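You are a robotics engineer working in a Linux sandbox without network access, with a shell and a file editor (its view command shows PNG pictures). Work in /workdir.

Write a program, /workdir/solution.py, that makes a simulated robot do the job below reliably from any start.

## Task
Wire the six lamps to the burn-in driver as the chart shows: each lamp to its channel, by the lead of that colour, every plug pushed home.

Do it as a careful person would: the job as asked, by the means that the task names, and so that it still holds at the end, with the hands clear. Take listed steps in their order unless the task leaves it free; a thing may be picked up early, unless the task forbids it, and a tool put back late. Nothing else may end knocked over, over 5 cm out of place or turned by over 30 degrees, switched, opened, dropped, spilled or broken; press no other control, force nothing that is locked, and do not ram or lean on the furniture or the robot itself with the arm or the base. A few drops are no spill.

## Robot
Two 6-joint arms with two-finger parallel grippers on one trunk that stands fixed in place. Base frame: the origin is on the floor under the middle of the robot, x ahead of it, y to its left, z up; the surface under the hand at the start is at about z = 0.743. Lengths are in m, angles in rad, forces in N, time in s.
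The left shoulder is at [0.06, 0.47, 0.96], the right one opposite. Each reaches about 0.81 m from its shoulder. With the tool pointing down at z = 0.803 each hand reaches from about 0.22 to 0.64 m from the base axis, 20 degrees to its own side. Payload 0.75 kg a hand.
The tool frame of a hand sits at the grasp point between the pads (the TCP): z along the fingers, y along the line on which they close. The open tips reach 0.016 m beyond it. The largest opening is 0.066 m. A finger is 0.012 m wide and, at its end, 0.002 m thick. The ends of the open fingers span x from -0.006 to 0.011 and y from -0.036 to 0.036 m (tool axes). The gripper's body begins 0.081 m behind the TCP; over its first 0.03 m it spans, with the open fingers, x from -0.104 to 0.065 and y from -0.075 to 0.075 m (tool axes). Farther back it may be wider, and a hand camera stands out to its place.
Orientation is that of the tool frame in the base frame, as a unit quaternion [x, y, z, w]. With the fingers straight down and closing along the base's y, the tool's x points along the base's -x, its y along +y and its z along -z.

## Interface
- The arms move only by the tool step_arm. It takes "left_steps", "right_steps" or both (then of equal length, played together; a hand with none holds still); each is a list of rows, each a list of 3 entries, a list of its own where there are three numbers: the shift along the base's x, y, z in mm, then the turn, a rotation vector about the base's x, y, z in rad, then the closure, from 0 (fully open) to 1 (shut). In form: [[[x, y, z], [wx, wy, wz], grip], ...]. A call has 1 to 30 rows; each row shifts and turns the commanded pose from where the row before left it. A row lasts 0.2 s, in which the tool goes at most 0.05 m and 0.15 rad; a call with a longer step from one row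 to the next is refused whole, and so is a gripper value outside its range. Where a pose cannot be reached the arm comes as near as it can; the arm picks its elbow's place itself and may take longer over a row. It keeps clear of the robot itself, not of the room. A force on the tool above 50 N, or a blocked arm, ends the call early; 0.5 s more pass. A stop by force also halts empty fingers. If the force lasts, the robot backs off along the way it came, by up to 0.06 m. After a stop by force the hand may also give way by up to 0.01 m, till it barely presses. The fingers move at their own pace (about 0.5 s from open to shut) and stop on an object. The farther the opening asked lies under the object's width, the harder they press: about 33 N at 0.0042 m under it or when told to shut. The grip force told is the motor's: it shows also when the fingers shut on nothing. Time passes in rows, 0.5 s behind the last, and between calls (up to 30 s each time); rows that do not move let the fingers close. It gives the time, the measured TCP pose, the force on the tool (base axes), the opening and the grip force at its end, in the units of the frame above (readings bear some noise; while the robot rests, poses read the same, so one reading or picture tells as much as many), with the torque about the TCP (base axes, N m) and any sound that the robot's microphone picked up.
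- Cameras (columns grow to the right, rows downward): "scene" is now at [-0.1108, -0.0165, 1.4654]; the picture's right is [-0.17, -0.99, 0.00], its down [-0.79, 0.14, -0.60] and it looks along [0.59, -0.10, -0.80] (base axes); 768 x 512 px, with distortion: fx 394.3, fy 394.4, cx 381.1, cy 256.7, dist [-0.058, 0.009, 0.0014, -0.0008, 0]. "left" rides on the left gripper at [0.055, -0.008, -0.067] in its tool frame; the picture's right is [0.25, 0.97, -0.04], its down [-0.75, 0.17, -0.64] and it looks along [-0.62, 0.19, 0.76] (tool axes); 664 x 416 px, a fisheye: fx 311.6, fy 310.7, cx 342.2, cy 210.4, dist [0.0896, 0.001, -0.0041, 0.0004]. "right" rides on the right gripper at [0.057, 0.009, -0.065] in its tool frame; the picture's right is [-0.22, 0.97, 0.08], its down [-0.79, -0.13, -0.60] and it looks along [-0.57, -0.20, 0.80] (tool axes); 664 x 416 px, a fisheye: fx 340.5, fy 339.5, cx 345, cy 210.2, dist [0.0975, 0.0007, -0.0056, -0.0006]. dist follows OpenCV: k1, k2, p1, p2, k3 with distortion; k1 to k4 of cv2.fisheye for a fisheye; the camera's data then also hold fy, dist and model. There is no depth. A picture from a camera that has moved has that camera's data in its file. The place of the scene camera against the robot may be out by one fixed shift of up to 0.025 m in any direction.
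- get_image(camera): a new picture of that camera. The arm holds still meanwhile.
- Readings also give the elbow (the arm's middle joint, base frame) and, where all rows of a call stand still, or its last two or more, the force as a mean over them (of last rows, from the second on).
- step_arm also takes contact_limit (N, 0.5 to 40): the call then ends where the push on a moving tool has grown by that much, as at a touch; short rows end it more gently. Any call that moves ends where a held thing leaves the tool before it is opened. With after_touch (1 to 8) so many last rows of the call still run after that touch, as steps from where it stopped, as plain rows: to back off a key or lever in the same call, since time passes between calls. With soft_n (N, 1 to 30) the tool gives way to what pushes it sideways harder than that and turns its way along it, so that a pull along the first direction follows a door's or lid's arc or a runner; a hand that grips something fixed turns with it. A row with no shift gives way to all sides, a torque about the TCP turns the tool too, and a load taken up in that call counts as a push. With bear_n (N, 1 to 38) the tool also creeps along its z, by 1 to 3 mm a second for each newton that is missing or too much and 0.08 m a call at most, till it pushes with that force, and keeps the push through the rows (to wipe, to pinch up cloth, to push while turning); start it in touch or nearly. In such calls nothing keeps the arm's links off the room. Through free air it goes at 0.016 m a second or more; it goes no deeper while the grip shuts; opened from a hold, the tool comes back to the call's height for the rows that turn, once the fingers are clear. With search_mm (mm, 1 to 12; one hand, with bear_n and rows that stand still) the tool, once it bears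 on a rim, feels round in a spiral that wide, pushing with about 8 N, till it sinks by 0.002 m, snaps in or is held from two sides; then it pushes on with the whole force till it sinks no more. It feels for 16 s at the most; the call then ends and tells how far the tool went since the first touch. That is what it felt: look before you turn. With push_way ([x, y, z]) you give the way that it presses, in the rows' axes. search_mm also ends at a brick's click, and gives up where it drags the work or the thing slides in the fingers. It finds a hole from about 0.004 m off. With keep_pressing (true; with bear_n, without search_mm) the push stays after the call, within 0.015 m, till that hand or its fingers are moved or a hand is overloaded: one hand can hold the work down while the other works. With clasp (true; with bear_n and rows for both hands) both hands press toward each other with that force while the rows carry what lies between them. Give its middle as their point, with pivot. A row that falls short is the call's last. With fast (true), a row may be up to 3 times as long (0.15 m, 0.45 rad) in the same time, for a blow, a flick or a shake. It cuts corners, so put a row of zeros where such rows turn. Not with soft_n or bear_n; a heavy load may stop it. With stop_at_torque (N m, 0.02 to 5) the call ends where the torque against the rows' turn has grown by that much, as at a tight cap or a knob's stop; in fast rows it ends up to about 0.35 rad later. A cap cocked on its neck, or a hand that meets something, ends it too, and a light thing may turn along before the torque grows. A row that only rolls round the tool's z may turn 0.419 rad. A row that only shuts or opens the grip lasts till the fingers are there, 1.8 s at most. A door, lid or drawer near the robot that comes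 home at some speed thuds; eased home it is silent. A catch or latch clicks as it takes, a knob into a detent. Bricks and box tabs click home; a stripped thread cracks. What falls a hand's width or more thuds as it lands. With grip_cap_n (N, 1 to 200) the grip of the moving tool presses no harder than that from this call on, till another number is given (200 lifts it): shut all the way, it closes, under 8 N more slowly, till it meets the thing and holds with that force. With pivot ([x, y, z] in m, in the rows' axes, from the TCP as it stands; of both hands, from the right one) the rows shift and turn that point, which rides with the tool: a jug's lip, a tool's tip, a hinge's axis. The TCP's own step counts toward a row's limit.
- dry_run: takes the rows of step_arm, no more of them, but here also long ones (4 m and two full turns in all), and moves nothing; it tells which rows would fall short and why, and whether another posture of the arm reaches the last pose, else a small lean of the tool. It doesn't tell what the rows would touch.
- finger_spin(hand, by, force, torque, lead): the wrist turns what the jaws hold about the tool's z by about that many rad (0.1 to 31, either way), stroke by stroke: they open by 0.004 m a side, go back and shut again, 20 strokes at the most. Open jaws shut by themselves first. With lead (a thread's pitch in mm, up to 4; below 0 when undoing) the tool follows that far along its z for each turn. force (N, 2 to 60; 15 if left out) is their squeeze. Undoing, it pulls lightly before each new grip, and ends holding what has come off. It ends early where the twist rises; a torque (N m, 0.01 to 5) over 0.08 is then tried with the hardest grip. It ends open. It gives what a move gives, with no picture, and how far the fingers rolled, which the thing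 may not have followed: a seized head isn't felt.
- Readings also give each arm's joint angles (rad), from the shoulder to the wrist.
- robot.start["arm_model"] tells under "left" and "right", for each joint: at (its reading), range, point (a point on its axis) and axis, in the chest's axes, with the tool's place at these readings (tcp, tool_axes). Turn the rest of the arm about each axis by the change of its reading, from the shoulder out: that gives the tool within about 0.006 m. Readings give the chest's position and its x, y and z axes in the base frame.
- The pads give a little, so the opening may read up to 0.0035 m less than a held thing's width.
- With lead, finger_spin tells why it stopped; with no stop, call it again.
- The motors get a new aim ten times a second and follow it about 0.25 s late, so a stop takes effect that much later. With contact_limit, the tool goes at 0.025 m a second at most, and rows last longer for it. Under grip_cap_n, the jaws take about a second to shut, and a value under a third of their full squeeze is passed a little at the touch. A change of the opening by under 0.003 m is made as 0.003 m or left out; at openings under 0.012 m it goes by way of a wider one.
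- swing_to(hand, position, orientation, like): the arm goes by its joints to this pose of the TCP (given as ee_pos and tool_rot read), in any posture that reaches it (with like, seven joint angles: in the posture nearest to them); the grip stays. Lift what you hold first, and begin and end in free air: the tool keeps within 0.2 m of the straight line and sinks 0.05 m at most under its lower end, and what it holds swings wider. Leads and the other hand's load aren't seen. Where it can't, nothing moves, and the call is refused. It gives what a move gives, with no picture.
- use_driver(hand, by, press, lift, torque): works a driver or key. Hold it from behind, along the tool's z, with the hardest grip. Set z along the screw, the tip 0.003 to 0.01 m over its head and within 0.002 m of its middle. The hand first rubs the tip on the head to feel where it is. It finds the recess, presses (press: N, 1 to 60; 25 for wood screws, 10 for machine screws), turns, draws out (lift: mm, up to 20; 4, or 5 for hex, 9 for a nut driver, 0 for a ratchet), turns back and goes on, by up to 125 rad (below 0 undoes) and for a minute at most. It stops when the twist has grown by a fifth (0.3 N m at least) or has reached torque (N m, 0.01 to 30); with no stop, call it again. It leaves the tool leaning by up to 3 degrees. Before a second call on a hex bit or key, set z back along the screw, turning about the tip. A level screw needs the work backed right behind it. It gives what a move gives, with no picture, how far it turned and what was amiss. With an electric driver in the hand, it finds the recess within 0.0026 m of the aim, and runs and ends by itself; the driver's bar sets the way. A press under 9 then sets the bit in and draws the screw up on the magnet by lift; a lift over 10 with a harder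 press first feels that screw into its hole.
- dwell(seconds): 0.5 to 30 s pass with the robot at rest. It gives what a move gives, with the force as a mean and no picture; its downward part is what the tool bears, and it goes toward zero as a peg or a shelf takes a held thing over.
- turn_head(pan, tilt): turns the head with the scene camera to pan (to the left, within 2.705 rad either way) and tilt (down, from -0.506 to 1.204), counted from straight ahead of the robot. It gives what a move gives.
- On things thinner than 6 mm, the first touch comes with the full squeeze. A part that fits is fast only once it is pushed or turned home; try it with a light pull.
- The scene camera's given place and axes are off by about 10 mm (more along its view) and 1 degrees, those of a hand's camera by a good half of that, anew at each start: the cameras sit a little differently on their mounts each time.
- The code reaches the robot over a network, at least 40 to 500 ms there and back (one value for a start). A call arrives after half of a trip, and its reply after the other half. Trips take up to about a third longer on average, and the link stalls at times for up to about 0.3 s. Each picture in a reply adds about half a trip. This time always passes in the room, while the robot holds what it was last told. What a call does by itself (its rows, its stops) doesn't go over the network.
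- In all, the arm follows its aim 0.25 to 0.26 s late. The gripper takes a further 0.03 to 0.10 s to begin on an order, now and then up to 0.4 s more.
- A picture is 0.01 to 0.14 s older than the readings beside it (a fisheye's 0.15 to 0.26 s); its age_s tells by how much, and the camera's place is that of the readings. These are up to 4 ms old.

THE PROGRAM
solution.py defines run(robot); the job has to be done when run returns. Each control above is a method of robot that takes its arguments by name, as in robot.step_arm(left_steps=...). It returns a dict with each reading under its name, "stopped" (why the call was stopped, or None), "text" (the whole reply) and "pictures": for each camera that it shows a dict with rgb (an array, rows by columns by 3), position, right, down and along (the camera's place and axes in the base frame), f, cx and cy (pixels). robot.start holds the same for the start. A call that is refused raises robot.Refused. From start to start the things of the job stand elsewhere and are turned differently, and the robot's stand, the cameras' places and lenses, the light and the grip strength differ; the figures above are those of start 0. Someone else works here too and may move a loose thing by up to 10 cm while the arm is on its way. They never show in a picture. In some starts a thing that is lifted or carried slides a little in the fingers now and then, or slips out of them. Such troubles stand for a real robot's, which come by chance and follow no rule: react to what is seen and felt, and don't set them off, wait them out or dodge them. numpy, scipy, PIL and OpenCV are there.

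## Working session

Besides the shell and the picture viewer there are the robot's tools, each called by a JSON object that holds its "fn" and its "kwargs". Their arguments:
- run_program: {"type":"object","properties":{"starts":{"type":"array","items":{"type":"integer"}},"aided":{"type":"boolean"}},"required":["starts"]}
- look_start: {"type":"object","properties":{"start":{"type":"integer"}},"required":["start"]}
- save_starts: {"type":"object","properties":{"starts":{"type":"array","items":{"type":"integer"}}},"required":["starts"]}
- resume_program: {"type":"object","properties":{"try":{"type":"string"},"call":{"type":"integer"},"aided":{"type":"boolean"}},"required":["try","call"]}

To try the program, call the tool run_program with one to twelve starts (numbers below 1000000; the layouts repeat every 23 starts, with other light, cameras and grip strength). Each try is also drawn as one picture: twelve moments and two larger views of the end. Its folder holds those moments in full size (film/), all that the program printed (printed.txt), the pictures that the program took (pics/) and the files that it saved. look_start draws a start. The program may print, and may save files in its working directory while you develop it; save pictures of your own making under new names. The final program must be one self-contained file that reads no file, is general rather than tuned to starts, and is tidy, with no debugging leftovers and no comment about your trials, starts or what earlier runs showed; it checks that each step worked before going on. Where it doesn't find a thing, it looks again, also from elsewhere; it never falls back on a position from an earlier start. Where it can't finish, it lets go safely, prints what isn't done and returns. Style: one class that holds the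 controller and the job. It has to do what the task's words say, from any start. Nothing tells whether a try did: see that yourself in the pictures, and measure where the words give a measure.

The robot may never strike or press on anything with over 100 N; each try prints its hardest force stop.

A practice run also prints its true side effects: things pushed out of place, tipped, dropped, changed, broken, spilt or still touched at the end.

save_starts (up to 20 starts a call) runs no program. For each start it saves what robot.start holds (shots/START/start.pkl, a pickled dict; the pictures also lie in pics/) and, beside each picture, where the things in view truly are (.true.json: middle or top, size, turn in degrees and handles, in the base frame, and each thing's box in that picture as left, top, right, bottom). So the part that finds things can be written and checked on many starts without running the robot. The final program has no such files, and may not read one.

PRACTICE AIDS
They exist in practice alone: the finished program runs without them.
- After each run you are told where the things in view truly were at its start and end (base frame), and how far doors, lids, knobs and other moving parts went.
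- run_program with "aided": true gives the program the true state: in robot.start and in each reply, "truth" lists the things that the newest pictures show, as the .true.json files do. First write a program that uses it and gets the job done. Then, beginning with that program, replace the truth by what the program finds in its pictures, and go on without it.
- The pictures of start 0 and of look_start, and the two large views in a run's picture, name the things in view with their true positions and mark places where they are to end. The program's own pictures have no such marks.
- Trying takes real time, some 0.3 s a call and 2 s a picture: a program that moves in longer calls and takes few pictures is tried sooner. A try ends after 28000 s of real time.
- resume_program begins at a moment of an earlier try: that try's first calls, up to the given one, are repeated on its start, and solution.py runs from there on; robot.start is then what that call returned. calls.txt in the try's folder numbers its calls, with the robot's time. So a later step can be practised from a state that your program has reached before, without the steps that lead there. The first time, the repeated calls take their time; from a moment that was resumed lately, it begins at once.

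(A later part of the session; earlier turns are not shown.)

```bash
cd /workdir && cat src/p3_rig.py src/p4_arm.py
```

```text
# ---------------------------------------------------------------- the rig and the chart

def glyph_loops(name):
    return [np.array([corner.split(",") for corner in loop.split()], float) * 1e-4 for loop in GLYPHS[name].split("/")]


def along_line(corners, spacing):
    """Evenly spaced points of a polyline, and the normals to their left."""
    run = np.r_[0, np.cumsum(np.linalg.norm(np.diff(corners, axis=0), axis=1))]
    at = np.arange(spacing / 2, run[-1], spacing)
    before, points, after = (np.stack([np.interp(at + d, run, c) for c in corners.T], 1) for d in (-7e-4, 0, 7e-4))
    straight = np.linalg.norm(after - before, axis=1) > 0.00133
    return points[straight], (unit(after - before)[:, ::-1] * [-1, 1])[straight]


def rig_outline():
    """Edge points on the rig's front, with normals that point to the lighter side."""
    parts = []
    angles = np.arange(16) * np.pi / 8
    ring = np.stack([np.cos(angles), np.sin(angles)], 1)
    for name, y in SOCKETS.items():
        for loop in glyph_loops(name):
            points, normals = along_line(np.vstack([loop, loop[:1]]), 0.0015)
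            parts.append((points + [-y, 0], normals * (1 if name.isdigit() else -1), "label", name))
        parts.append((ring * (0.003 if name.isdigit() else 0.0034) + [-y, 0], ring, "socket", name))
    for low, high, top, shade in BOXES:
        foot, normals = along_line(np.array([[0.005 - high, BENCH], [-0.005 - low, BENCH]]), 0.003)
        parts.append((foot, normals * shade, "foot", ""))
        rim = np.array([[-low, BENCH + 0.005], [-low, top], [-high, top], [-high, BENCH + 0.005]])
        if shade < 0:
            points, normals = along_line(rim, 0.005)
            parts.append((points, -normals, "rim", ""))
    spatial = np.array([[0, -1, 0], [0, 0, 1]])
    points, normals = (np.vstack([part[i] for part in parts]) @ spatial for i in (0, 1))
    kinds, names = (np.concatenate([[part[i]] * len(part[0]) for part in parts]) for i in (2, 3))
    return SimpleNamespace(points=points, normals=normals, kinds=kinds, names=names)


RIG = rig_outline()


def find_rig(view, bench_height):
    """Rough pose and size of the rig, from the light and dark blocks of its fronts in the scene picture."""
    pattern = np.full((130, 840), 0.3, np.float32)
    for low, high, top, shade in BOXES:
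        columns = slice(round(420 - high * 1000), round(420 - low * 1000))
        pattern[0 if shade < 0 else 25:108, columns] = 1
        pattern[round(70 - top * 1000):108, columns] = 1 if shade > 0 else 0.1
    for name, y in SOCKETS.items():
        column = round(420 - y * 1000)
        cv2.fillPoly(pattern, [np.int32(loop * [1000, -1000] + [column, 70]) for loop in glyph_loops(name)],
                     float(name.isdigit()))
        if name.isalpha():
            pattern[:28, column - 18:column + 18] = 0.1
    best, step = (-1,), 0.004
    for yaw in np.radians(np.arange(-24, 24.1, 1.0)):
        plane = pose([0.57, 0.1, bench_height], [0, 0, yaw])
        pixels = plane_pixels(view, inv(plane) @ view.told, [0, 0.85, 0.26], [0, -step, 0], [0, 0, -step], (425, 110))
        flat = sample(view.rgb.min(2), pixels)
        for size in np.arange(0.8, 1.22, 0.02):
            small = cv2.resize(pattern, None, fx=size / 4, fy=size / 4, interpolation=cv2.INTER_AREA)
            _, score, _, (column, row) = cv2.minMaxLoc(cv2.matchTemplate(flat, small, cv2.TM_CCOEFF_NORMED))
            if score > best[0]:
                foot = [0, 0.85 - (column - 0.5) * step - 0.42 * size, 0.26 - (row - 0.5) * step - 0.1085 * size]
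                best = (score, yaw, size, carry(plane, np.array([foot]))[0])
    score, yaw, size, foot = best
    eye = view.told[:3, 3]
    stretch = (bench_height - eye[2]) / (foot[2] - eye[2])
    origin = eye + stretch * (foot - eye) - [0, 0, BENCH * size * stretch]
    return score, np.r_[origin, yaw, size * stretch]


def face_edges(view, camera, hidden):
    """The rig's edge points that this camera should see well: their indices, pixels and normals in the picture."""
    local = carry(inv(camera), RIG.points)
    pixels = project(view, local)
    distance = np.linalg.norm(local, axis=1)
    fineness = -camera[0, 3] / distance ** 2 * view.focal[0] / 1000
    good = in_picture(view, pixels, 6) & (fineness > 0.55) & (sample(hidden, pixels) < 0.5)
    ahead = project(view, carry(inv(camera), RIG.points + 1e-4 * np.cross(RIG.normals, [1, 0, 0])))
    lighter = project(view, carry(inv(camera), RIG.points + 1e-4 * RIG.normals))
    normals = unit(ahead - pixels)[:, ::-1] * [1, -1]
    normals *= np.sign(np.sum(normals * (lighter - pixels), 1))[:, None]
    return np.flatnonzero(good), pixels[good], normals[good]


def search_face(view, camera, hidden, span):
    """The camera pose within about span of the given one under which the rig's edges fit the picture best."""
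    index, _, _ = face_edges(view, camera, hidden)
    if len(index) < 30:
        return camera
    points, normals = RIG.points[index], RIG.normals[index]
    middle = np.array([0, np.median(points[:, 1]), 0])
    step = max(0.0008, span / 25)
    margin = int(span / step) + 1
    corner = np.array([0, points[:, 1].max(), points[:, 2].max()])
    cells = np.round((corner - points)[:, 1:] / step).astype(int)
    pattern = np.zeros((cells[:, 1].max() + 1, cells[:, 0].max() + 1, 2), np.float32)
    np.add.at(pattern, (cells[:, 1], cells[:, 0]), -normals[:, 1:])
    size = (pattern.shape[1] + 2 * margin, pattern.shape[0] + 2 * margin)
    corner += [0, margin * step, margin * step]

    def match(trial):
        flat = sample(view.grey, plane_pixels(view, trial, corner, [0, -step, 0], [0, 0, -step], size))
        flat = cv2.GaussianBlur(flat, (0, 0), 0.9)
        slope = np.stack([cv2.Sobel(flat, cv2.CV_32F, 1, 0), cv2.Sobel(flat, cv2.CV_32F, 0, 1)], -1)
        slope /= np.sqrt(np.sum(slope ** 2, -1, keepdims=True) + 30 ** 2)
        _, score, _, at = cv2.minMaxLoc(cv2.matchTemplate(slope, pattern, cv2.TM_CCORR))
        return score, pose([0, (at[0] - margin) * step, (at[1] - margin) * step]) @ trial

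    def varied(trial, depth, roll, yaw):
        away = depth * unit(trial[:3, 3] - middle)
        return pose(middle, [roll, 0, yaw]) @ pose(away - middle) @ trial

    wide = span > 0.02
    trials = [match(varied(camera, depth * span, roll, yaw)) for depth in np.linspace(-0.7, 0.7, 7 if wide else 3)
              for roll in (np.linspace(-0.09, 0.09, 7) if wide else [0]) for yaw in ((-0.06, 0, 0.06) if wide else [0])]
    return max(trials, key=lambda trial: trial[0])[1]


def locate_camera(view, guess, hidden, span):
    """The pose of a hand camera in the rig frame with its information matrix, or None if the rig isn't seen."""
    spread = np.repeat([span / 3, 1.5 * span], 3)
    x = to_six(inv(guess) @ search_face(view, guess, hidden, span))
    for reach in (6, 6, 4, 3, 2, 1.5) if span > 0.02 else (4, 3, 2, 1.5):
        index, pixels, normals = face_edges(view, guess @ from_six(x), hidden)
        if len(index) < 30:
            return None
        offsets, steepness = find_edges(view.grey, pixels, normals, reach)
        kinds = RIG.kinds[index]
        seen = steepness > np.where(kinds == "label", 9, 3)
        points, normals, kinds = RIG.points[index][seen], normals[seen], kinds[seen]
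        found = pixels[seen] + offsets[seen, None] * normals
        noise = np.select([kinds == "foot", kinds == "rim"], [0.6, 1.0], 0.3) * reach / 1.5

        def residuals(xs):
            return edge_errors(view, inv(guess @ from_six(xs)), points, found, normals) / noise

        x, information, rest = solve(residuals, x, spread)
    marks = np.isin(kinds, ("label", "socket")) & (np.abs(rest) < 2.5)
    share = marks.sum() / max(np.isin(RIG.kinds[index], ("label", "socket")).sum(), 1)
    if marks.sum() < 22 or share < 0.5:
        return None
    return SimpleNamespace(camera=guess @ from_six(x), information=information / 4, marks=int(marks.sum()), share=share)


# ---------------------------------------------------------------- the arms

JOINTS = [0, 1, 3, 4, 5, 6]


def make_chain(start, hand):
    """The joint axes and the tool's pose of one arm in the base frame."""
    model = start["arm_model"][hand]
    chest = pose(start["chest position"], Rotation.from_matrix(np.array(start["chest axes"], float).T).as_rotvec())
    tool = pose(model["tcp"], Rotation.from_matrix(np.array(model["tool_axes"], float).T).as_rotvec())
    return SimpleNamespace(at=np.array(model["at"])[JOINTS], limits=np.array(model["range"])[JOINTS], tool=chest @ tool,
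                           points=carry(chest, np.array(model["point"])[JOINTS]),
                           axes=unit(np.array(model["axis"])[JOINTS]) @ chest[:3, :3].T)


def link_moves(chain, joints):
    """How each link has moved from the chain's reference posture."""
    turns = pose(turn=chain.axes * (joints - chain.at)[..., None])
    turns[..., :3, 3] = chain.points - (turns[..., :3, :3] @ chain.points[..., None])[..., 0]
    for i in range(1, 6):
        turns[..., i, :, :] = turns[..., i - 1, :, :] @ turns[..., i, :, :]
    return turns


def forward(chain, joints):
    return link_moves(chain, joints)[..., 5, :, :] @ chain.tool


def gravity_levers(chain, joints):
    """For each joint, the lever of the hand's weight about it."""
    moves = link_moves(chain, joints)
    points = (moves[..., :3, :3] @ chain.points[..., None])[..., 0] + moves[..., :3, 3]
    axes = (moves[..., :3, :3] @ chain.axes[..., None])[..., 0]
    return -np.cross(axes, points[..., 5:, :] - points)[..., 2]


def inverse(model, target, joints):
    """Joint angles near the given ones at which model(joints) is the target, or None."""
    joints = np.array(joints, float)
    probes = np.vstack([np.zeros(6), 1e-5 * np.eye(6)])
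    for _ in range(40):
        errors = to_six(inv(target) @ model(joints + probes)) * [1, 1, 1, 0.2, 0.2, 0.2]
        if np.abs(errors[0]).max() < 1e-5:
            return joints
        slopes = (errors[1:] - errors[0]) / 1e-5
        step = np.linalg.solve(slopes @ slopes.T + 1e-6 * np.eye(6), slopes @ errors[0])
        joints -= step * min(1, 0.4 / np.abs(step).max())
    return None


def stance_pose(stance, size):
    """The tool's pose for a stance: the pinch point, the way the plug would point, the hand's roll and its lean."""
    turn = Rotation.from_euler("ZXY", [stance[3], stance[4], np.pi - stance[5]])
    return pose(stance[:3], turn.as_rotvec()) @ pose(-PINCH / size)


def wrapped(angle):
    return (angle + np.pi) % (2 * np.pi) - np.pi


def fingers(opening, parts=(FINGER_END, FINGER_BULK)):
    return [(part + [0, opening / 2, 0]) * [1, side, 1] for side in (1, -1) for part in parts]


def fit_mount(views, told):
    """The camera's pose in the tool frame, from the fingers' outlines in pictures with different openings."""
    def outline(view, mount, above):
        parts = [silhouette(view, inv(mount), end) for end in fingers(view.opening, [FINGER_END])]
        points, pixels, normals = (np.vstack(part) for part in zip(*parts))
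        keep = (points[:, 2] > above) & in_picture(view, pixels, 12)
        return points[keep], pixels[keep], normals[keep]

    shifts = np.mgrid[-14:15, -14:15, -22:23:2].reshape(3, -1).T / 1000
    scores = 0
    for view in views:
        points, _, normals = outline(view, told, -0.005)
        smooth = cv2.GaussianBlur(view.rgb[..., 1], (0, 0), 2)
        slope = np.stack([cv2.Sobel(smooth, cv2.CV_32F, 1, 0), cv2.Sobel(smooth, cv2.CV_32F, 0, 1)], -1)
        slope /= np.sqrt(np.sum(slope ** 2, -1, keepdims=True) + 400)
        rise = np.sum(sample(slope, project(view, carry(inv(told), points) - shifts[:, None])) * normals, -1)
        scores = scores + np.mean(np.maximum(rise, 0) ** 3, 1)
    x = np.r_[shifts[np.argmax(scores)], 0, 0, 0]
    for reach in (8, 5, 3, 2, 2):
        edges = []
        for view in views:
            points, pixels, normals = outline(view, told @ from_six(x), -0.022)
            offsets, steepness = find_edges(cv2.GaussianBlur(view.rgb[..., 1], (0, 0), 0.7), pixels, normals, reach)
            seen = steepness > 4
            edges.append((view, points[seen], (pixels + offsets[:, None] * normals)[seen], normals[seen]))

        def residuals(xs):
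            return np.hstack([edge_errors(view, inv(told @ from_six(xs)), *rest) for view, *rest in edges]) * 2 / reach

        x, _, rest = solve(residuals, x, [0.004, 0.004, 0.007, 0.007, 0.007, 0.007], soft=0.7)
    return told @ from_six(x), int(np.sum(np.abs(rest) < 0.7))
```

```bash
cd /workdir && cat src/p7_job.py rec.py e.py build.sh dev.py mont.py
```

```text
class Wiring:
    """The controller and the job."""

    def __init__(self, robot):
        self.robot = robot
        self.state = robot.start
        self.arms = [SimpleNamespace(name=name, side=side, index=index, chain=make_chain(robot.start, name), grip=0.0,
                                     lead=np.zeros(6), friction=FRICTION.copy(), mount=None, sightings=[], fix=np.eye(4))
                     for index, (name, side) in enumerate(HANDS.items())]
        self.expected = np.r_[0, 0, 0, 0, 1.0, np.zeros(36)]
        self.numbers = self.expected.copy()
        self.take_readings(robot.start)

    # ------------------------------------------------------------ where the hands are

    @property
    def size(self):
        return self.numbers[4]

    def take_readings(self, reply):
        self.state = reply
        for arm in self.arms:
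            told = pose(reply[arm.name + "_ee_pos"], Rotation.from_quat(reply[arm.name + "_tool_rot"]).as_rotvec())
            rough = np.array(reply[arm.name + "_joint angles"])[JOINTS]
            fine = inverse(lambda joints: forward(arm.chain, joints), told, rough)
            arm.joints = rough if fine is None else fine
            arm.opening = reply[arm.name + "_opening"]

    def true_pose(self, arm, joints, part=np.eye(4), numbers=None):
        """Where the tool, or a part on it, truly is in the rig frame at these joint readings.

        The numbers are the rig's place, turn and size, and for each arm the joints' offsets, their sag under the
        hand's weight, and the twist of the hand on the wrist.
        """
        numbers = self.numbers if numbers is None else numbers
        own = numbers[..., 5 + 18 * arm.index:23 + 18 * arm.index]
        bent = joints + own[..., :6] + own[..., 6:12] * gravity_levers(arm.chain, joints)
        rig = pose(numbers[..., :3], numbers[..., 3:4] * [0, 0, 1])
        result = inv(rig) @ forward(arm.chain, bent) @ from_six(own[..., 12:]) @ part
        result[..., :3, 3] /= numbers[..., 4:5]
        return result

    def from_base(self, points):
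        return carry(inv(pose(self.numbers[:3], [0, 0, self.numbers[3]])), np.array(points, float)) / self.size

    def to_base(self, points):
        return carry(pose(self.numbers[:3], [0, 0, self.numbers[3]]), np.array(points, float) * self.size)

    def tool(self, arm):
        return arm.fix @ self.true_pose(arm, arm.joints)

    def stance_of(self, arm, tool):
        yaw, roll, pitch = Rotation.from_matrix(tool[:3, :3]).as_euler("ZXY")
        yaw = wrapped(yaw + 0.9 * arm.side) - 0.9 * arm.side
        return np.r_[carry(tool, PINCH[None] / self.size)[0], yaw, roll, wrapped(np.pi - pitch)]

    def stance(self, arm):
        return self.stance_of(arm, self.tool(arm))

    def posture(self, arm, stance, near=None):
        """Joint readings for a stance, or None if it is out of reach."""
        if near is None:
            ahead, aside, _ = self.to_base([stance[:3]])[0] - arm.chain.points[0]
            waist = -arm.side * np.arctan2(aside, ahead)
            near = [waist, 0.6, 1.6, 0, 0.9, wrapped(waist + arm.side * (stance[3] + self.numbers[3]))]
        return inverse(lambda joints: arm.fix @ self.true_pose(arm, joints), stance_pose(stance, self.size), near)

    def slack(self, arm, stance):
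        """How far the joints stay from their ends in a stance; below zero if it can't be taken."""
        joints = self.posture(arm, stance)
        if joints is None:
            return -1.0
        joints[5] = wrapped(joints[5])
        return min(np.min(joints - arm.chain.limits[:, 0]), np.min(arm.chain.limits[:, 1] - joints)) - 0.05

    # ------------------------------------------------------------ moving

    def drive(self, arm, path, rest=1, **options):
        """Plays a path of joint readings. Each joint is commanded ahead by what its friction holds back."""
        command, last, rows = forward(arm.chain, arm.joints + arm.lead), arm.joints, []
        for joints in path:
            arm.lead = np.clip(arm.lead + 60 * (joints - last), -arm.friction, arm.friction)
            target = forward(arm.chain, joints + arm.lead)
            shift, turn = (target - command)[:3, 3] * 1000, to_six(target @ inv(command))[3:]
            parts = int(max(np.linalg.norm(shift) / 49, np.linalg.norm(turn) / 0.148)) + 1
            rows += [[(shift / parts).tolist(), (turn / parts).tolist(), arm.grip]] * parts
            command, last = target, joints
        return self.play(arm, rows + [[[0, 0, 0], [0, 0, 0], arm.grip]] * rest, **options)

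    def play(self, arm, rows, **options):
        for first in range(0, len(rows), 30):
            self.take_readings(self.robot.step_arm(**{arm.name + "_steps": rows[first:first + 30]}, **options))
            if self.state["stopped"]:
                arm.lead = np.zeros(6)
                return False
        return True

    def move(self, arm, *stances, pace=0.03, **options):
        """Goes through the stances on straight lines, by pace a row. Tells whether it got there."""
        here, joints, path = self.stance(arm), arm.joints, []
        for stance in stances:
            change = np.array(stance, float) - here
            end = self.posture(arm, stance)
            if end is not None:
                wrist_turn = arm.side * (wrapped(end[5]) - joints[5])
                change[3] = wrist_turn + wrapped(change[3] - wrist_turn)
            count = int(max(np.linalg.norm(change[:3]), np.linalg.norm(change[3:]) * 0.25) / pace) + 1
            for share in np.arange(1, count + 1) / count:
                found = self.posture(arm, here + share * change, joints)
                if found is not None:
                    joints = np.clip(found, arm.chain.limits[:, 0] + 0.025, arm.chain.limits[:, 1] - 0.025)
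                    path.append(joints)
            here = here + change
        return self.drive(arm, path, **options)

    def settle(self, arm, stance, within=0.0006, tries=4):
        """Corrects the last millimetres. Tells whether the hand came that near."""
        for _ in range(tries):
            if self.miss(arm, stance) < within or not self.move(arm, stance, pace=0.01):
                break
        return self.miss(arm, stance) < within

    def miss(self, arm, stance):
        error = self.stance(arm) - stance
        return max(np.linalg.norm(error[:3]), 0.04 * np.linalg.norm(wrapped(error[3:])))

    def set_opening(self, arm, opening):
        arm.grip = float(np.clip(1 - opening / 0.066, 0, 1))
        self.drive(arm, [], rest=2)

    def park(self, arm):
        self.move(arm, np.r_[self.from_base([[0.27, 0.4 * arm.side, 1.02]])[0], -self.numbers[3], 0, 0])

    # ------------------------------------------------------------ looking

    def picture(self, arm):
        view = make_view(self.robot.get_image(camera=arm.name)["pictures"][arm.name])
        view.opening, view.joints = arm.opening, arm.joints
        return view

    def look(self, arm, span=0.006, learn=True):
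        """A picture of a hand camera with its pose in the rig frame. Where the rig shows, that corrects the arm."""
        view = self.picture(arm)
        view.hidden = cover(view, inv(arm.mount), fingers(arm.opening), 4)
        view.sighting = locate_camera(view, self.true_pose(arm, arm.joints, arm.mount), view.hidden, span)
        arm.fix = np.eye(4)
        if view.sighting:
            seen, doubt = view.sighting.camera, inv(view.sighting.information + np.eye(6))
            play = np.diag(np.repeat([0.0006, 0.004] if learn else [0.003, 0.015], 3) ** 2)
            if learn:
                arm.sightings.append((arm.joints, seen, np.linalg.cholesky(inv(doubt + play)).T))
                self.calibrate()
            modelled = self.true_pose(arm, arm.joints, arm.mount)
            arm.fix = modelled @ from_six(play @ inv(doubt + play) @ to_six(inv(modelled) @ seen)) @ inv(modelled)
        view.camera = arm.fix @ self.true_pose(arm, arm.joints, arm.mount)
        return view

    def calibrate(self):
        """Fits the rig's place and the arms' errors to all sightings of the rig."""
        records = [(arm, *map(np.array, zip(*arm.sightings))) for arm in self.arms if arm.sightings]

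        def residuals(stack):
            errors = [weights @ to_six(inv(seen) @ self.true_pose(arm, joints, arm.mount, stack[:, None]))[..., None]
                      for arm, joints, seen, weights in records]
            return np.hstack([error.reshape(len(stack), -1) for error in errors])

        arm_spread = np.r_[[0.02] * 6, [0.03] * 6, [0.003] * 3, [0.05] * 3]
        spread = np.r_[0.03, 0.03, 0.015, 0.02, 0.04, arm_spread, arm_spread]
        self.numbers = solve(residuals, self.numbers, spread, self.expected, soft=3.0)[0]

    def survey_rig(self):
        """Finds the rig with the scene camera, the arms out of its way."""
        for arm in self.arms:
            self.park(arm)
        for pan, tilt in ((0.1, 0.8), (0.4, 0.8), (-0.2, 0.8), (0.1, 0.6), (0.1, 1.0)):
            self.take_readings(self.robot.turn_head(pan=pan, tilt=tilt))
            view = make_view(self.robot.get_image(camera="scene")["pictures"]["scene"])
            score, rig = find_rig(view, 0.743)
            if score > 0.6:
                self.expected[:5] = self.numbers[:5] = rig
                return True
        return False

    def learn_arm(self, arm):
        """Finds the camera's place on the hand, then the arm's errors from several views of the rig."""
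        def at(base_y, x, z, yaw, roll, lean):
            y = np.clip(self.from_base([[0.45, base_y * arm.side, 0.8]])[0, 1], -0.3, 0.3)
            return [x, y, z, yaw * arm.side, roll * arm.side, lean]

        self.move(arm, at(0.2, -0.24, 0.14, 0, 0, -0.1))
        views = []
        for opening in (0.016, 0.038, 0.066):
            self.set_opening(arm, opening)
            views.append(self.picture(arm))
        arm.mount, _ = fit_mount(views, inv(forward(arm.chain, arm.joints)) @ views[-1].told)
        for stance in (at(0.17, -0.14, 0.09, 0, 0, 0.4), at(0.28, -0.085, 0.03, 0, 0, 0.45),
                       at(0.05, -0.075, 0.02, 0, -0.3, 0.45), at(0.1, -0.16, 0.03, -0.9, 0, 0.45),
                       at(0.2, -0.2, 0.05, 0.6, 0, 0.3)):
            self.move(arm, stance)
            self.look(arm, span=0.05 if not arm.sightings else 0.021)


import pickle as _pk, sys as _sys, time as _time, traceback as _tb
np.set_printoptions(precision=4, suppress=True, linewidth=200)
_out = open('out.txt', 'w')
def say(*a): print(*a, file=_out, flush=True)
class Recorder:
    def __init__(s, robot):
        s.r = robot; s.start = robot.start; s.Refused = robot.Refused; s.f = open('rec.pkl', 'wb'); s.n = 0
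        _pk.dump(('start', {}, robot.start), s.f)
    def __getattr__(s, name):
        def call(**k):
            r = getattr(s.r, name)(**k); s.n += 1
            _pk.dump((name, k, r), s.f); s.f.flush()
            extra = [l for l in r['text'].split('\n') if not l.startswith(('left_', 'right_', 'chest', 'head', 'clock', 'left joints', 'right joints', 'taken'))]
            if extra: say('   call', s.n, *extra)
            return r
        return call
def run(robot):
    R=Recorder(robot); j=Wiring(R)
    look=j.look
    def lk(arm,**k):
        pre=j.true_pose(arm,arm.joints,arm.mount); v=look(arm,**k); s=v.sighting
        say(R.n,'look',arm.name,j.stance(arm),s and (s.marks,round(s.share,2),(to_six(inv(pre)@s.camera)*1000).round(1)),round(j.size,4)); return v
    j.look=lk
    j.survey_rig()
    for a in j.arms:
        j.learn_arm(a)
        for by in (0.28,0.1):
            y=j.from_base([[0.4,by*a.side,0.8]])[0,1]
            for x in (-0.26,-0.13):
                st=np.array([x,y,0.13,0,0,-0.15]); j.move(a,st); say('miss',j.miss(a,st)); j.look(a)
        for n in ('ABC' if a.side>0 else 'FED'):
            st=np.array([-0.06,SOCKETS[n],0.005,0,0,0.45])
            if j.slack(a,st)<0: continue
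            j.move(a,st); m=[j.miss(a,st)]
            for k in range(3): j.move(a,st); m.append(j.miss(a,st))
            say('settle',np.array(m)*1000); j.look(a)
        j.move(a,j.stance(a)+[-0.08,0,0.1,0,0,0])
        j.park(a)
    R.get_image(camera='scene')
    say(j.numbers)
cat src/p*.py > sol.py
from sol import *
import pickle,json,time,sys,glob
from mont import mont
np.set_printoptions(precision=3,suppress=True,linewidth=190)
def toolpose(s,h): return pose(s[h+'_ee_pos'],Rotation.from_quat(s[h+'_tool_rot']).as_rotvec())
def u8(rgb,g=1): return np.ascontiguousarray((255*(np.clip(rgb,0,255)/255)**g).astype(np.uint8)[...,::-1])
def zoom(v,c,w,h,k,g=1,pts=(),flip=True):
    c=np.round(c).astype(int); im=cv2.getRectSubPix(u8(v.rgb,g),(2*w+1,2*h+1),(float(c[0]),float(c[1]))); im=cv2.resize(im,None,fx=k,fy=k,interpolation=cv2.INTER_CUBIC)
    for P,col in pts:
        for p in np.reshape(P,(-1,2)):
            q=(p-c+[w,h]+0.5)*k-0.5; cv2.circle(im,(int(round(q[0])),int(round(q[1]))),1 if k>1.5 else 0,col,-1)
    return np.ascontiguousarray(im[::-1,::-1]) if flip else im
def rays(v,uv):
    K=np.array([[v.focal[0],0,v.centre[0]],[0,v.focal[1],v.centre[1]],[0,0,1]]); n=cv2.fisheye.undistortPoints(np.array(uv,float).reshape(-1,1,2),K,v.dist[:4]).reshape(-1,2)
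    return unit(np.c_[n,np.ones(len(n))])
import sys,cv2,numpy as np
def mont(ims,cols=2,out='v/m.png',labels=None):
    H=max(i.shape[0] for i in ims);W=max(i.shape[1] for i in ims)
    rows=-(-len(ims)//cols); M=np.zeros((rows*H,cols*W,3),np.uint8)
    for k,i in enumerate(ims):
        r,c=divmod(k,cols); M[r*H:r*H+i.shape[0],c*W:c*W+i.shape[1]]=i if i.ndim==3 else i[...,None]
        if labels: cv2.putText(M,str(labels[k]),(c*W+3,r*H+14),0,0.5,(255,0,255),1)
    cv2.imwrite(out,M)
if __name__=='__main__':
    fs=sys.argv[2:]
    ims=[cv2.imread(f) for f in fs]
    ims=[i if 'scene' in f or 'film' in f else i[::-1,::-1] for i,f in zip(ims,fs)]
    mont(ims,int(sys.argv[1]),labels=[f.split('/')[-1][:-4] for f in fs])
```

```bash
cd /workdir && cat runs/006_start3/out.txt; echo ------; cat runs/006_start8/out.txt; ls runs runs/006_start3 runs/006_start3/pics
```

```text
13 look left [-0.1345  0.1512  0.0961 -0.089   0.1137  0.4264] (111, np.float64(0.62), array([-16.5,   7.3,  -1.3, -46.3, -19.2, 121.5])) 1.0337
15 look left [-0.0952  0.2785  0.0232 -0.04   -0.0253  0.479 ] (170, np.float64(0.99), array([ 20.5, -12.5,  -8.7, -30.2, -72.8,   1.5])) 0.9753
17 look left [-0.0917  0.0511  0.0125  0.036  -0.2982  0.4248] (171, np.float64(0.97), array([ 11.3, -12.3, -22.8,  14.2, -56.2,  -2.3])) 0.9826
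19 look left [-0.1568  0.1083  0.0267 -0.9461 -0.0092  0.4132] (260, np.float64(0.85), array([ -2.8, -16.5, -17.7,   1.5, -12.2,  44.6])) 0.9838
21 look left [-0.1993  0.1924  0.0502  0.6378  0.001   0.3158] (155, np.float64(1.0), array([ 16.8,  -4.8,   3.3,  -9.5, -36. , -24.3])) 0.9857
miss 0.003106399298099739
23 look left [-0.2561  0.2597  0.133  -0.0187 -0.0133 -0.1627] None 0.9857
miss 0.006302393109154121
25 look left [-0.1371  0.2633  0.1285 -0.0085  0.0232 -0.1551] (225, np.float64(0.99), array([ 0.1, -3.7, -5.9, -3.6, 19.6, 11.9])) 0.996
miss 0.002220418457199112
27 look left [-0.2584  0.0924  0.1298  0.0011  0.0015 -0.1511] (239, np.float64(0.73), array([ 12.5,   2.8,   2.7,  12.2, -18.3,  10.9])) 1.0041
miss 0.006230584751367298
29 look left [-0.1246  0.0865  0.1274 -0.0139 -0.0097 -0.1578] (210, np.float64(0.84), array([  9.9,   6.6,  -0.4,  17.8, -37.6,  10.5])) 1.0056
settle [9.5463 2.5323 0.923  0.6698]
34 look left [-0.0602  0.3519  0.0083  0.0112  0.0058  0.4616] (66, np.float64(0.99), array([  0.7,   0. ,   1.4, -23.1,  -4.1, -10.1])) 1.0038
settle [1.3553 1.0176 1.3786 3.3668]
39 look left [-0.0595  0.2736  0.0059 -0.023  -0.0042  0.4528] (88, np.float64(1.0), array([ -0.7,  -3.2,  -0.1, -31.4,  -5.7,  -2.5])) 1.0029
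settle [4.253  1.1203 1.3178 0.874 ]
44 look left [-0.0595  0.2012  0.0049 -0.0062 -0.0015  0.444 ] (86, np.float64(1.0), array([-2.1, -0.6,  1. , -9. , -5. ,  1.9])) 0.9996
55 look right [-0.1272 -0.1754  0.0991 -0.0846  0.0034  0.386 ] (201, np.float64(0.74), array([ 17.7,  14.7,   3.9,   6.6, -67.5,  57.5])) 0.9996
57 look right [-0.0907 -0.2965  0.034   0.0092  0.0209  0.4574] (138, np.float64(1.0), array([ -7.3,  -2.6,  -2.5, -15.5,  22.8,  18.3])) 0.9997
59 look right [-0.0795 -0.0657  0.0064  0.0023  0.2875  0.4609] (211, np.float64(0.96), array([ -7.6,  -6.3,   0.6, -15.4,  26.2,  -5. ])) 0.9994
61 look right [-0.1646 -0.1098  0.0285  0.9124  0.0269  0.4302] (242, np.float64(0.66), array([  2.1, -12.6,  -3.8, -13.1,  -3.8, -15.7])) 0.9928
63 look right [-0.1995 -0.2148  0.0578 -0.6236 -0.0322  0.3482] (138, np.float64(1.0), array([ -5.7,  -2.4,   0. , -28.1,   5.3,   4.6])) 0.9933
miss 0.004646171412958633
65 look right [-0.2578 -0.2968  0.1331  0.0006  0.0225 -0.1656] None 0.9933
miss 0.005377212400959614
67 look right [-0.1376 -0.2941  0.1304  0.0077  0.0259 -0.1701] (187, np.float64(1.0), array([ 1.4, -2.4, -8.6, 23.8, 17.6,  2.8])) 0.9973
miss 0.0023649008661269445
69 look right [-0.2607 -0.1169  0.1266 -0.0101 -0.0227 -0.1504] (141, np.float64(0.73), array([-6. , -4.3, -0.9, -8.8, -4.6, -3.4])) 0.9964
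miss 0.0028470146406357447
71 look right [-0.1228 -0.1141  0.127   0.02    0.0121 -0.151 ] (164, np.float64(0.78), array([ -4.7,  11.1,   3.2,  28.2,  29.3, -14.5])) 0.9961
settle [4.7586 2.0603 3.5543 2.8747]
76 look right [-0.063  -0.3499  0.0085  0.0032  0.0031  0.4544] (60, np.float64(0.97), array([1.4, 1.3, 0.8, 4.4, 6.7, 6.1])) 0.9962
settle [2.8846 1.4939 0.9203 1.2543]
81 look right [-0.0602 -0.2773  0.0044  0.0113 -0.0042  0.4489] (87, np.float64(0.99), array([ 0.7,  0.4,  0.4, -3.9, 10.5,  4. ])) 0.9961
settle [1.8162 2.0669 1.9408 1.6354]
86 look right [-0.0594 -0.2002  0.0064 -0.0069  0.0034  0.4525] (90, np.float64(0.99), array([ 2.2,  0.2, -0.7, -6.7,  5.1, -3.4])) 0.9962
[ 0.5635  0.0025  0.7886 -0.0547  0.9962  0.0212 -0.0084 -0.0135 -0.0937 -0.0192 -0.007   0.      0.0163  0.0219  0.0048 -0.0356  0.      0.002  -0.0008 -0.0031 -0.0072 -0.0173  0.0441 -0.017
 -0.0217 -0.0241  0.0187  0.0205  0.0081  0.      0.0528  0.0261 -0.0009 -0.0216  0.      0.0005  0.0049 -0.002   0.0079 -0.0166  0.0507]
------
13 look left [-0.1374 -0.0128  0.1     0.1047 -0.0191  0.3743] (225, np.float64(0.61), array([  2.9,  16.2,  -3.6,  22.9,  74.5, -79.5])) 1.0167
15 look left [-0.0769  0.0953  0.0205 -0.0222 -0.0111  0.4627] (103, np.float64(0.9), array([ 16.3,  -2.4,   8.9, -19.2, -36.4, -10.6])) 0.9305
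17 look left [-0.0748 -0.1412  0.0113  0.042  -0.2823  0.4259] (122, np.float64(0.64), array([-2.8,  1.7, -2.2, 17.8, 16.9, -5.9])) 0.9239
19 look left [-0.1658 -0.0801  0.0323 -0.9413 -0.0413  0.4306] (155, np.float64(0.69), array([ 17.2, -11.3, -12.1,   2.5, -33.8,  10.9])) 0.9215
21 look left [-0.1981  0.0018  0.0532  0.6273  0.0309  0.3131] (111, np.float64(0.53), array([ 4.7, -1.8,  2. ,  1.8,  0.4, -9.8])) 0.9212
miss 0.006126601188134278
23 look left [-0.2586  0.1123  0.136  -0.0047 -0.0142 -0.1659] None 0.9212
miss 0.004883221506357418
25 look left [-0.1312  0.1164  0.1237 -0.0062 -0.0001 -0.1574] (127, np.float64(0.54), array([ 1.2, -0.5,  2.1, -2.2, -5.2,  7. ])) 0.9211
miss 0.003710771725285164
27 look left [-0.2566 -0.0774  0.1254  0.0138  0.0146 -0.1497] (264, np.float64(0.6), array([ 3.8, -2.9,  5.1, -7.5, -7.5, -0.5])) 0.9243
miss 0.003149642692062654
29 look left [-0.1304 -0.0795  0.1286 -0.0138 -0.0062 -0.1499] (197, np.float64(0.76), array([  5. ,  -1.5,   0.5,   1.1, -18.9,   9.2])) 0.9286
settle [8.9595 0.9858 0.2851 1.159 ]
34 look left [-0.061   0.3532  0.0067  0.0107  0.0014  0.4537] None 0.9286
settle [3.1833 3.0875 2.8342 1.147 ]
39 look left [-0.0589  0.2779  0.0051  0.0066  0.0013  0.4601] None 0.9286
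settle [3.3484 2.0127 1.6732 2.2839]
44 look left [-0.0585  0.2014  0.0062  0.0011 -0.0042  0.449 ] None 0.9286
55 look right [-0.1482 -0.2882  0.0886  0.0157 -0.0022  0.436 ] (138, np.float64(1.0), array([ 10.8,  -9.4, -10.2, -34.5,   7.4,   2.8])) 0.9294
57 look right [-0.0859 -0.3019  0.0294  0.0023 -0.0047  0.4485] (136, np.float64(0.99), array([-0.7,  1.2,  0.1, -1.6, -2.4,  1.2])) 0.9298
59 look right [-0.077  -0.2443  0.0183 -0.0039  0.3024  0.4491] None 0.9298
61 look right [-0.1584 -0.2959  0.0285  0.9041  0.0109  0.4191] (153, np.float64(0.7), array([  1.9,  -0.8,   3.4,  19.4,  -8.3, -20.7])) 0.93
63 look right [-0.1979 -0.2992  0.0535 -0.601  -0.0238  0.3247] (62, np.float64(1.0), array([  5.5,  -1. ,  -0.1,  -4.7, -11.5,   8.2])) 0.9313
miss 0.005824725357174561
65 look right [-0.26   -0.4869  0.136  -0.0084  0.0186 -0.1668] None 0.9313
miss 0.005830249067861888
67 look right [-0.1304 -0.4897  0.1242 -0.0039 -0.0089 -0.1567] None 0.9313
miss 0.001634598598427682
69 look right [-0.2596 -0.2935  0.1308 -0.0018  0.009  -0.1457] (217, np.float64(1.0), array([ 4.2, -1.8,  0.6,  0.2,  6. , 13.6])) 0.9339
miss 0.004268252685218377
71 look right [-0.129  -0.2939  0.1291  0.0006  0.0078 -0.1502] (138, np.float64(1.0), array([ 4. ,  3.2, -2.3,  8.4,  1.8,  5.1])) 0.9348
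settle [4.6817 2.3359 2.0021 1.9962]
76 look right [-0.0604 -0.3565  0.005  -0.0073 -0.013   0.4493] (57, np.float64(0.92), array([ 0.7,  0.7, -0.3,  1.6, -8.5,  0.5])) 0.9359
settle [1.8367 1.7883 2.5939 3.0032]
81 look right [-0.0592 -0.2781  0.001   0.0076 -0.008   0.4521] (127, np.float64(0.95), array([ 0.1, -1.6,  0.7, -9.4, -3.4, -3.6])) 0.9356
settle [4.0054 0.7226 2.1495 2.4952]
86 look right [-0.0587 -0.202   0.0014  0.0137 -0.011   0.4526] (130, np.float64(0.96), array([  0.5,  -2.4,   2. , -12.1,   2.3,  -5.5])) 0.9349
[ 0.5486  0.1827  0.7843  0.077   0.9349 -0.0268 -0.0113 -0.0082  0.0403  0.0121  0.0082  0.      0.0319 -0.0253  0.0148  0.0003  0.      0.0042 -0.0112 -0.0025 -0.0122 -0.0059 -0.0517  0.0127
 -0.0014 -0.0088 -0.0145 -0.0127  0.0009  0.     -0.0063  0.0083 -0.0139  0.011   0.      0.001   0.0008  0.0029  0.011  -0.0098  0.0054]
runs:
003_start0
004_start0
004_start1
004_start10
004_start11
004_start2
004_start3
004_start4
004_start5
004_start6
004_start7
004_start8
004_start9
005_start0
005_start23
006_start3
006_start8

runs/006_start3:
calls.txt
film
film.png
out.txt
pics
printed.txt
rec.pkl
solution.py

runs/006_start3/pics:
000_left.json
000_left.png
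000_right.json
000_right.png
000_scene.json
000_scene.png
005_scene.json
005_scene.png
009_left.json
009_left.png
011_left.json
011_left.png
013_left.json
013_left.png
016_left.json
016_left.png
018_left.json
018_left.png
021_left.json
021_left.png
023_left.json
023_left.png
026_left.json
026_left.png
028_left.json
028_left.png
031_left.json
031_left.png
033_left.json
033_left.png
035_left.json
035_left.png
041_left.json
041_left.png
047_left.json
047_left.png
053_left.json
053_left.png
059_right.json
059_right.png
062_right.json
062_right.png
064_right.json
064_right.png
066_right.json
066_right.png
069_right.json
069_right.png
071_right.json
071_right.png
074_right.json
074_right.png
076_right.json
076_right.png
079_right.json
079_right.png
082_right.json
082_right.png
084_right.json
084_right.png
086_right.json
086_right.png
092_right.json
092_right.png
098_right.json
098_right.png
104_right.json
104_right.png
107_scene.json
107_scene.png
```

View /workdir/start0/pics/000_scene.png

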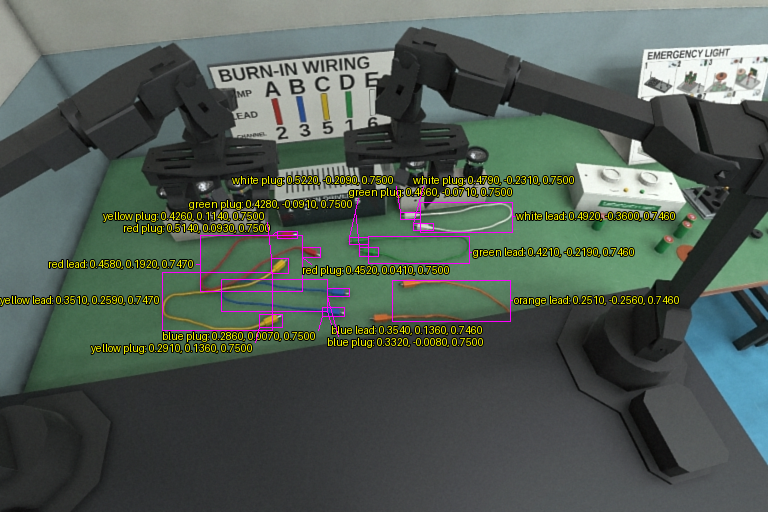

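```bash
cd /workdir && P=runs/006_start3/pics; python3 mont.py 2 $P/016_left.png $P/021_left.png $P/028_left.png $P/033_left.png $P/035_left.png $P/047_left.png; cat runs/006_start3/printed.txt | head -40
```

```text
(no output)
```

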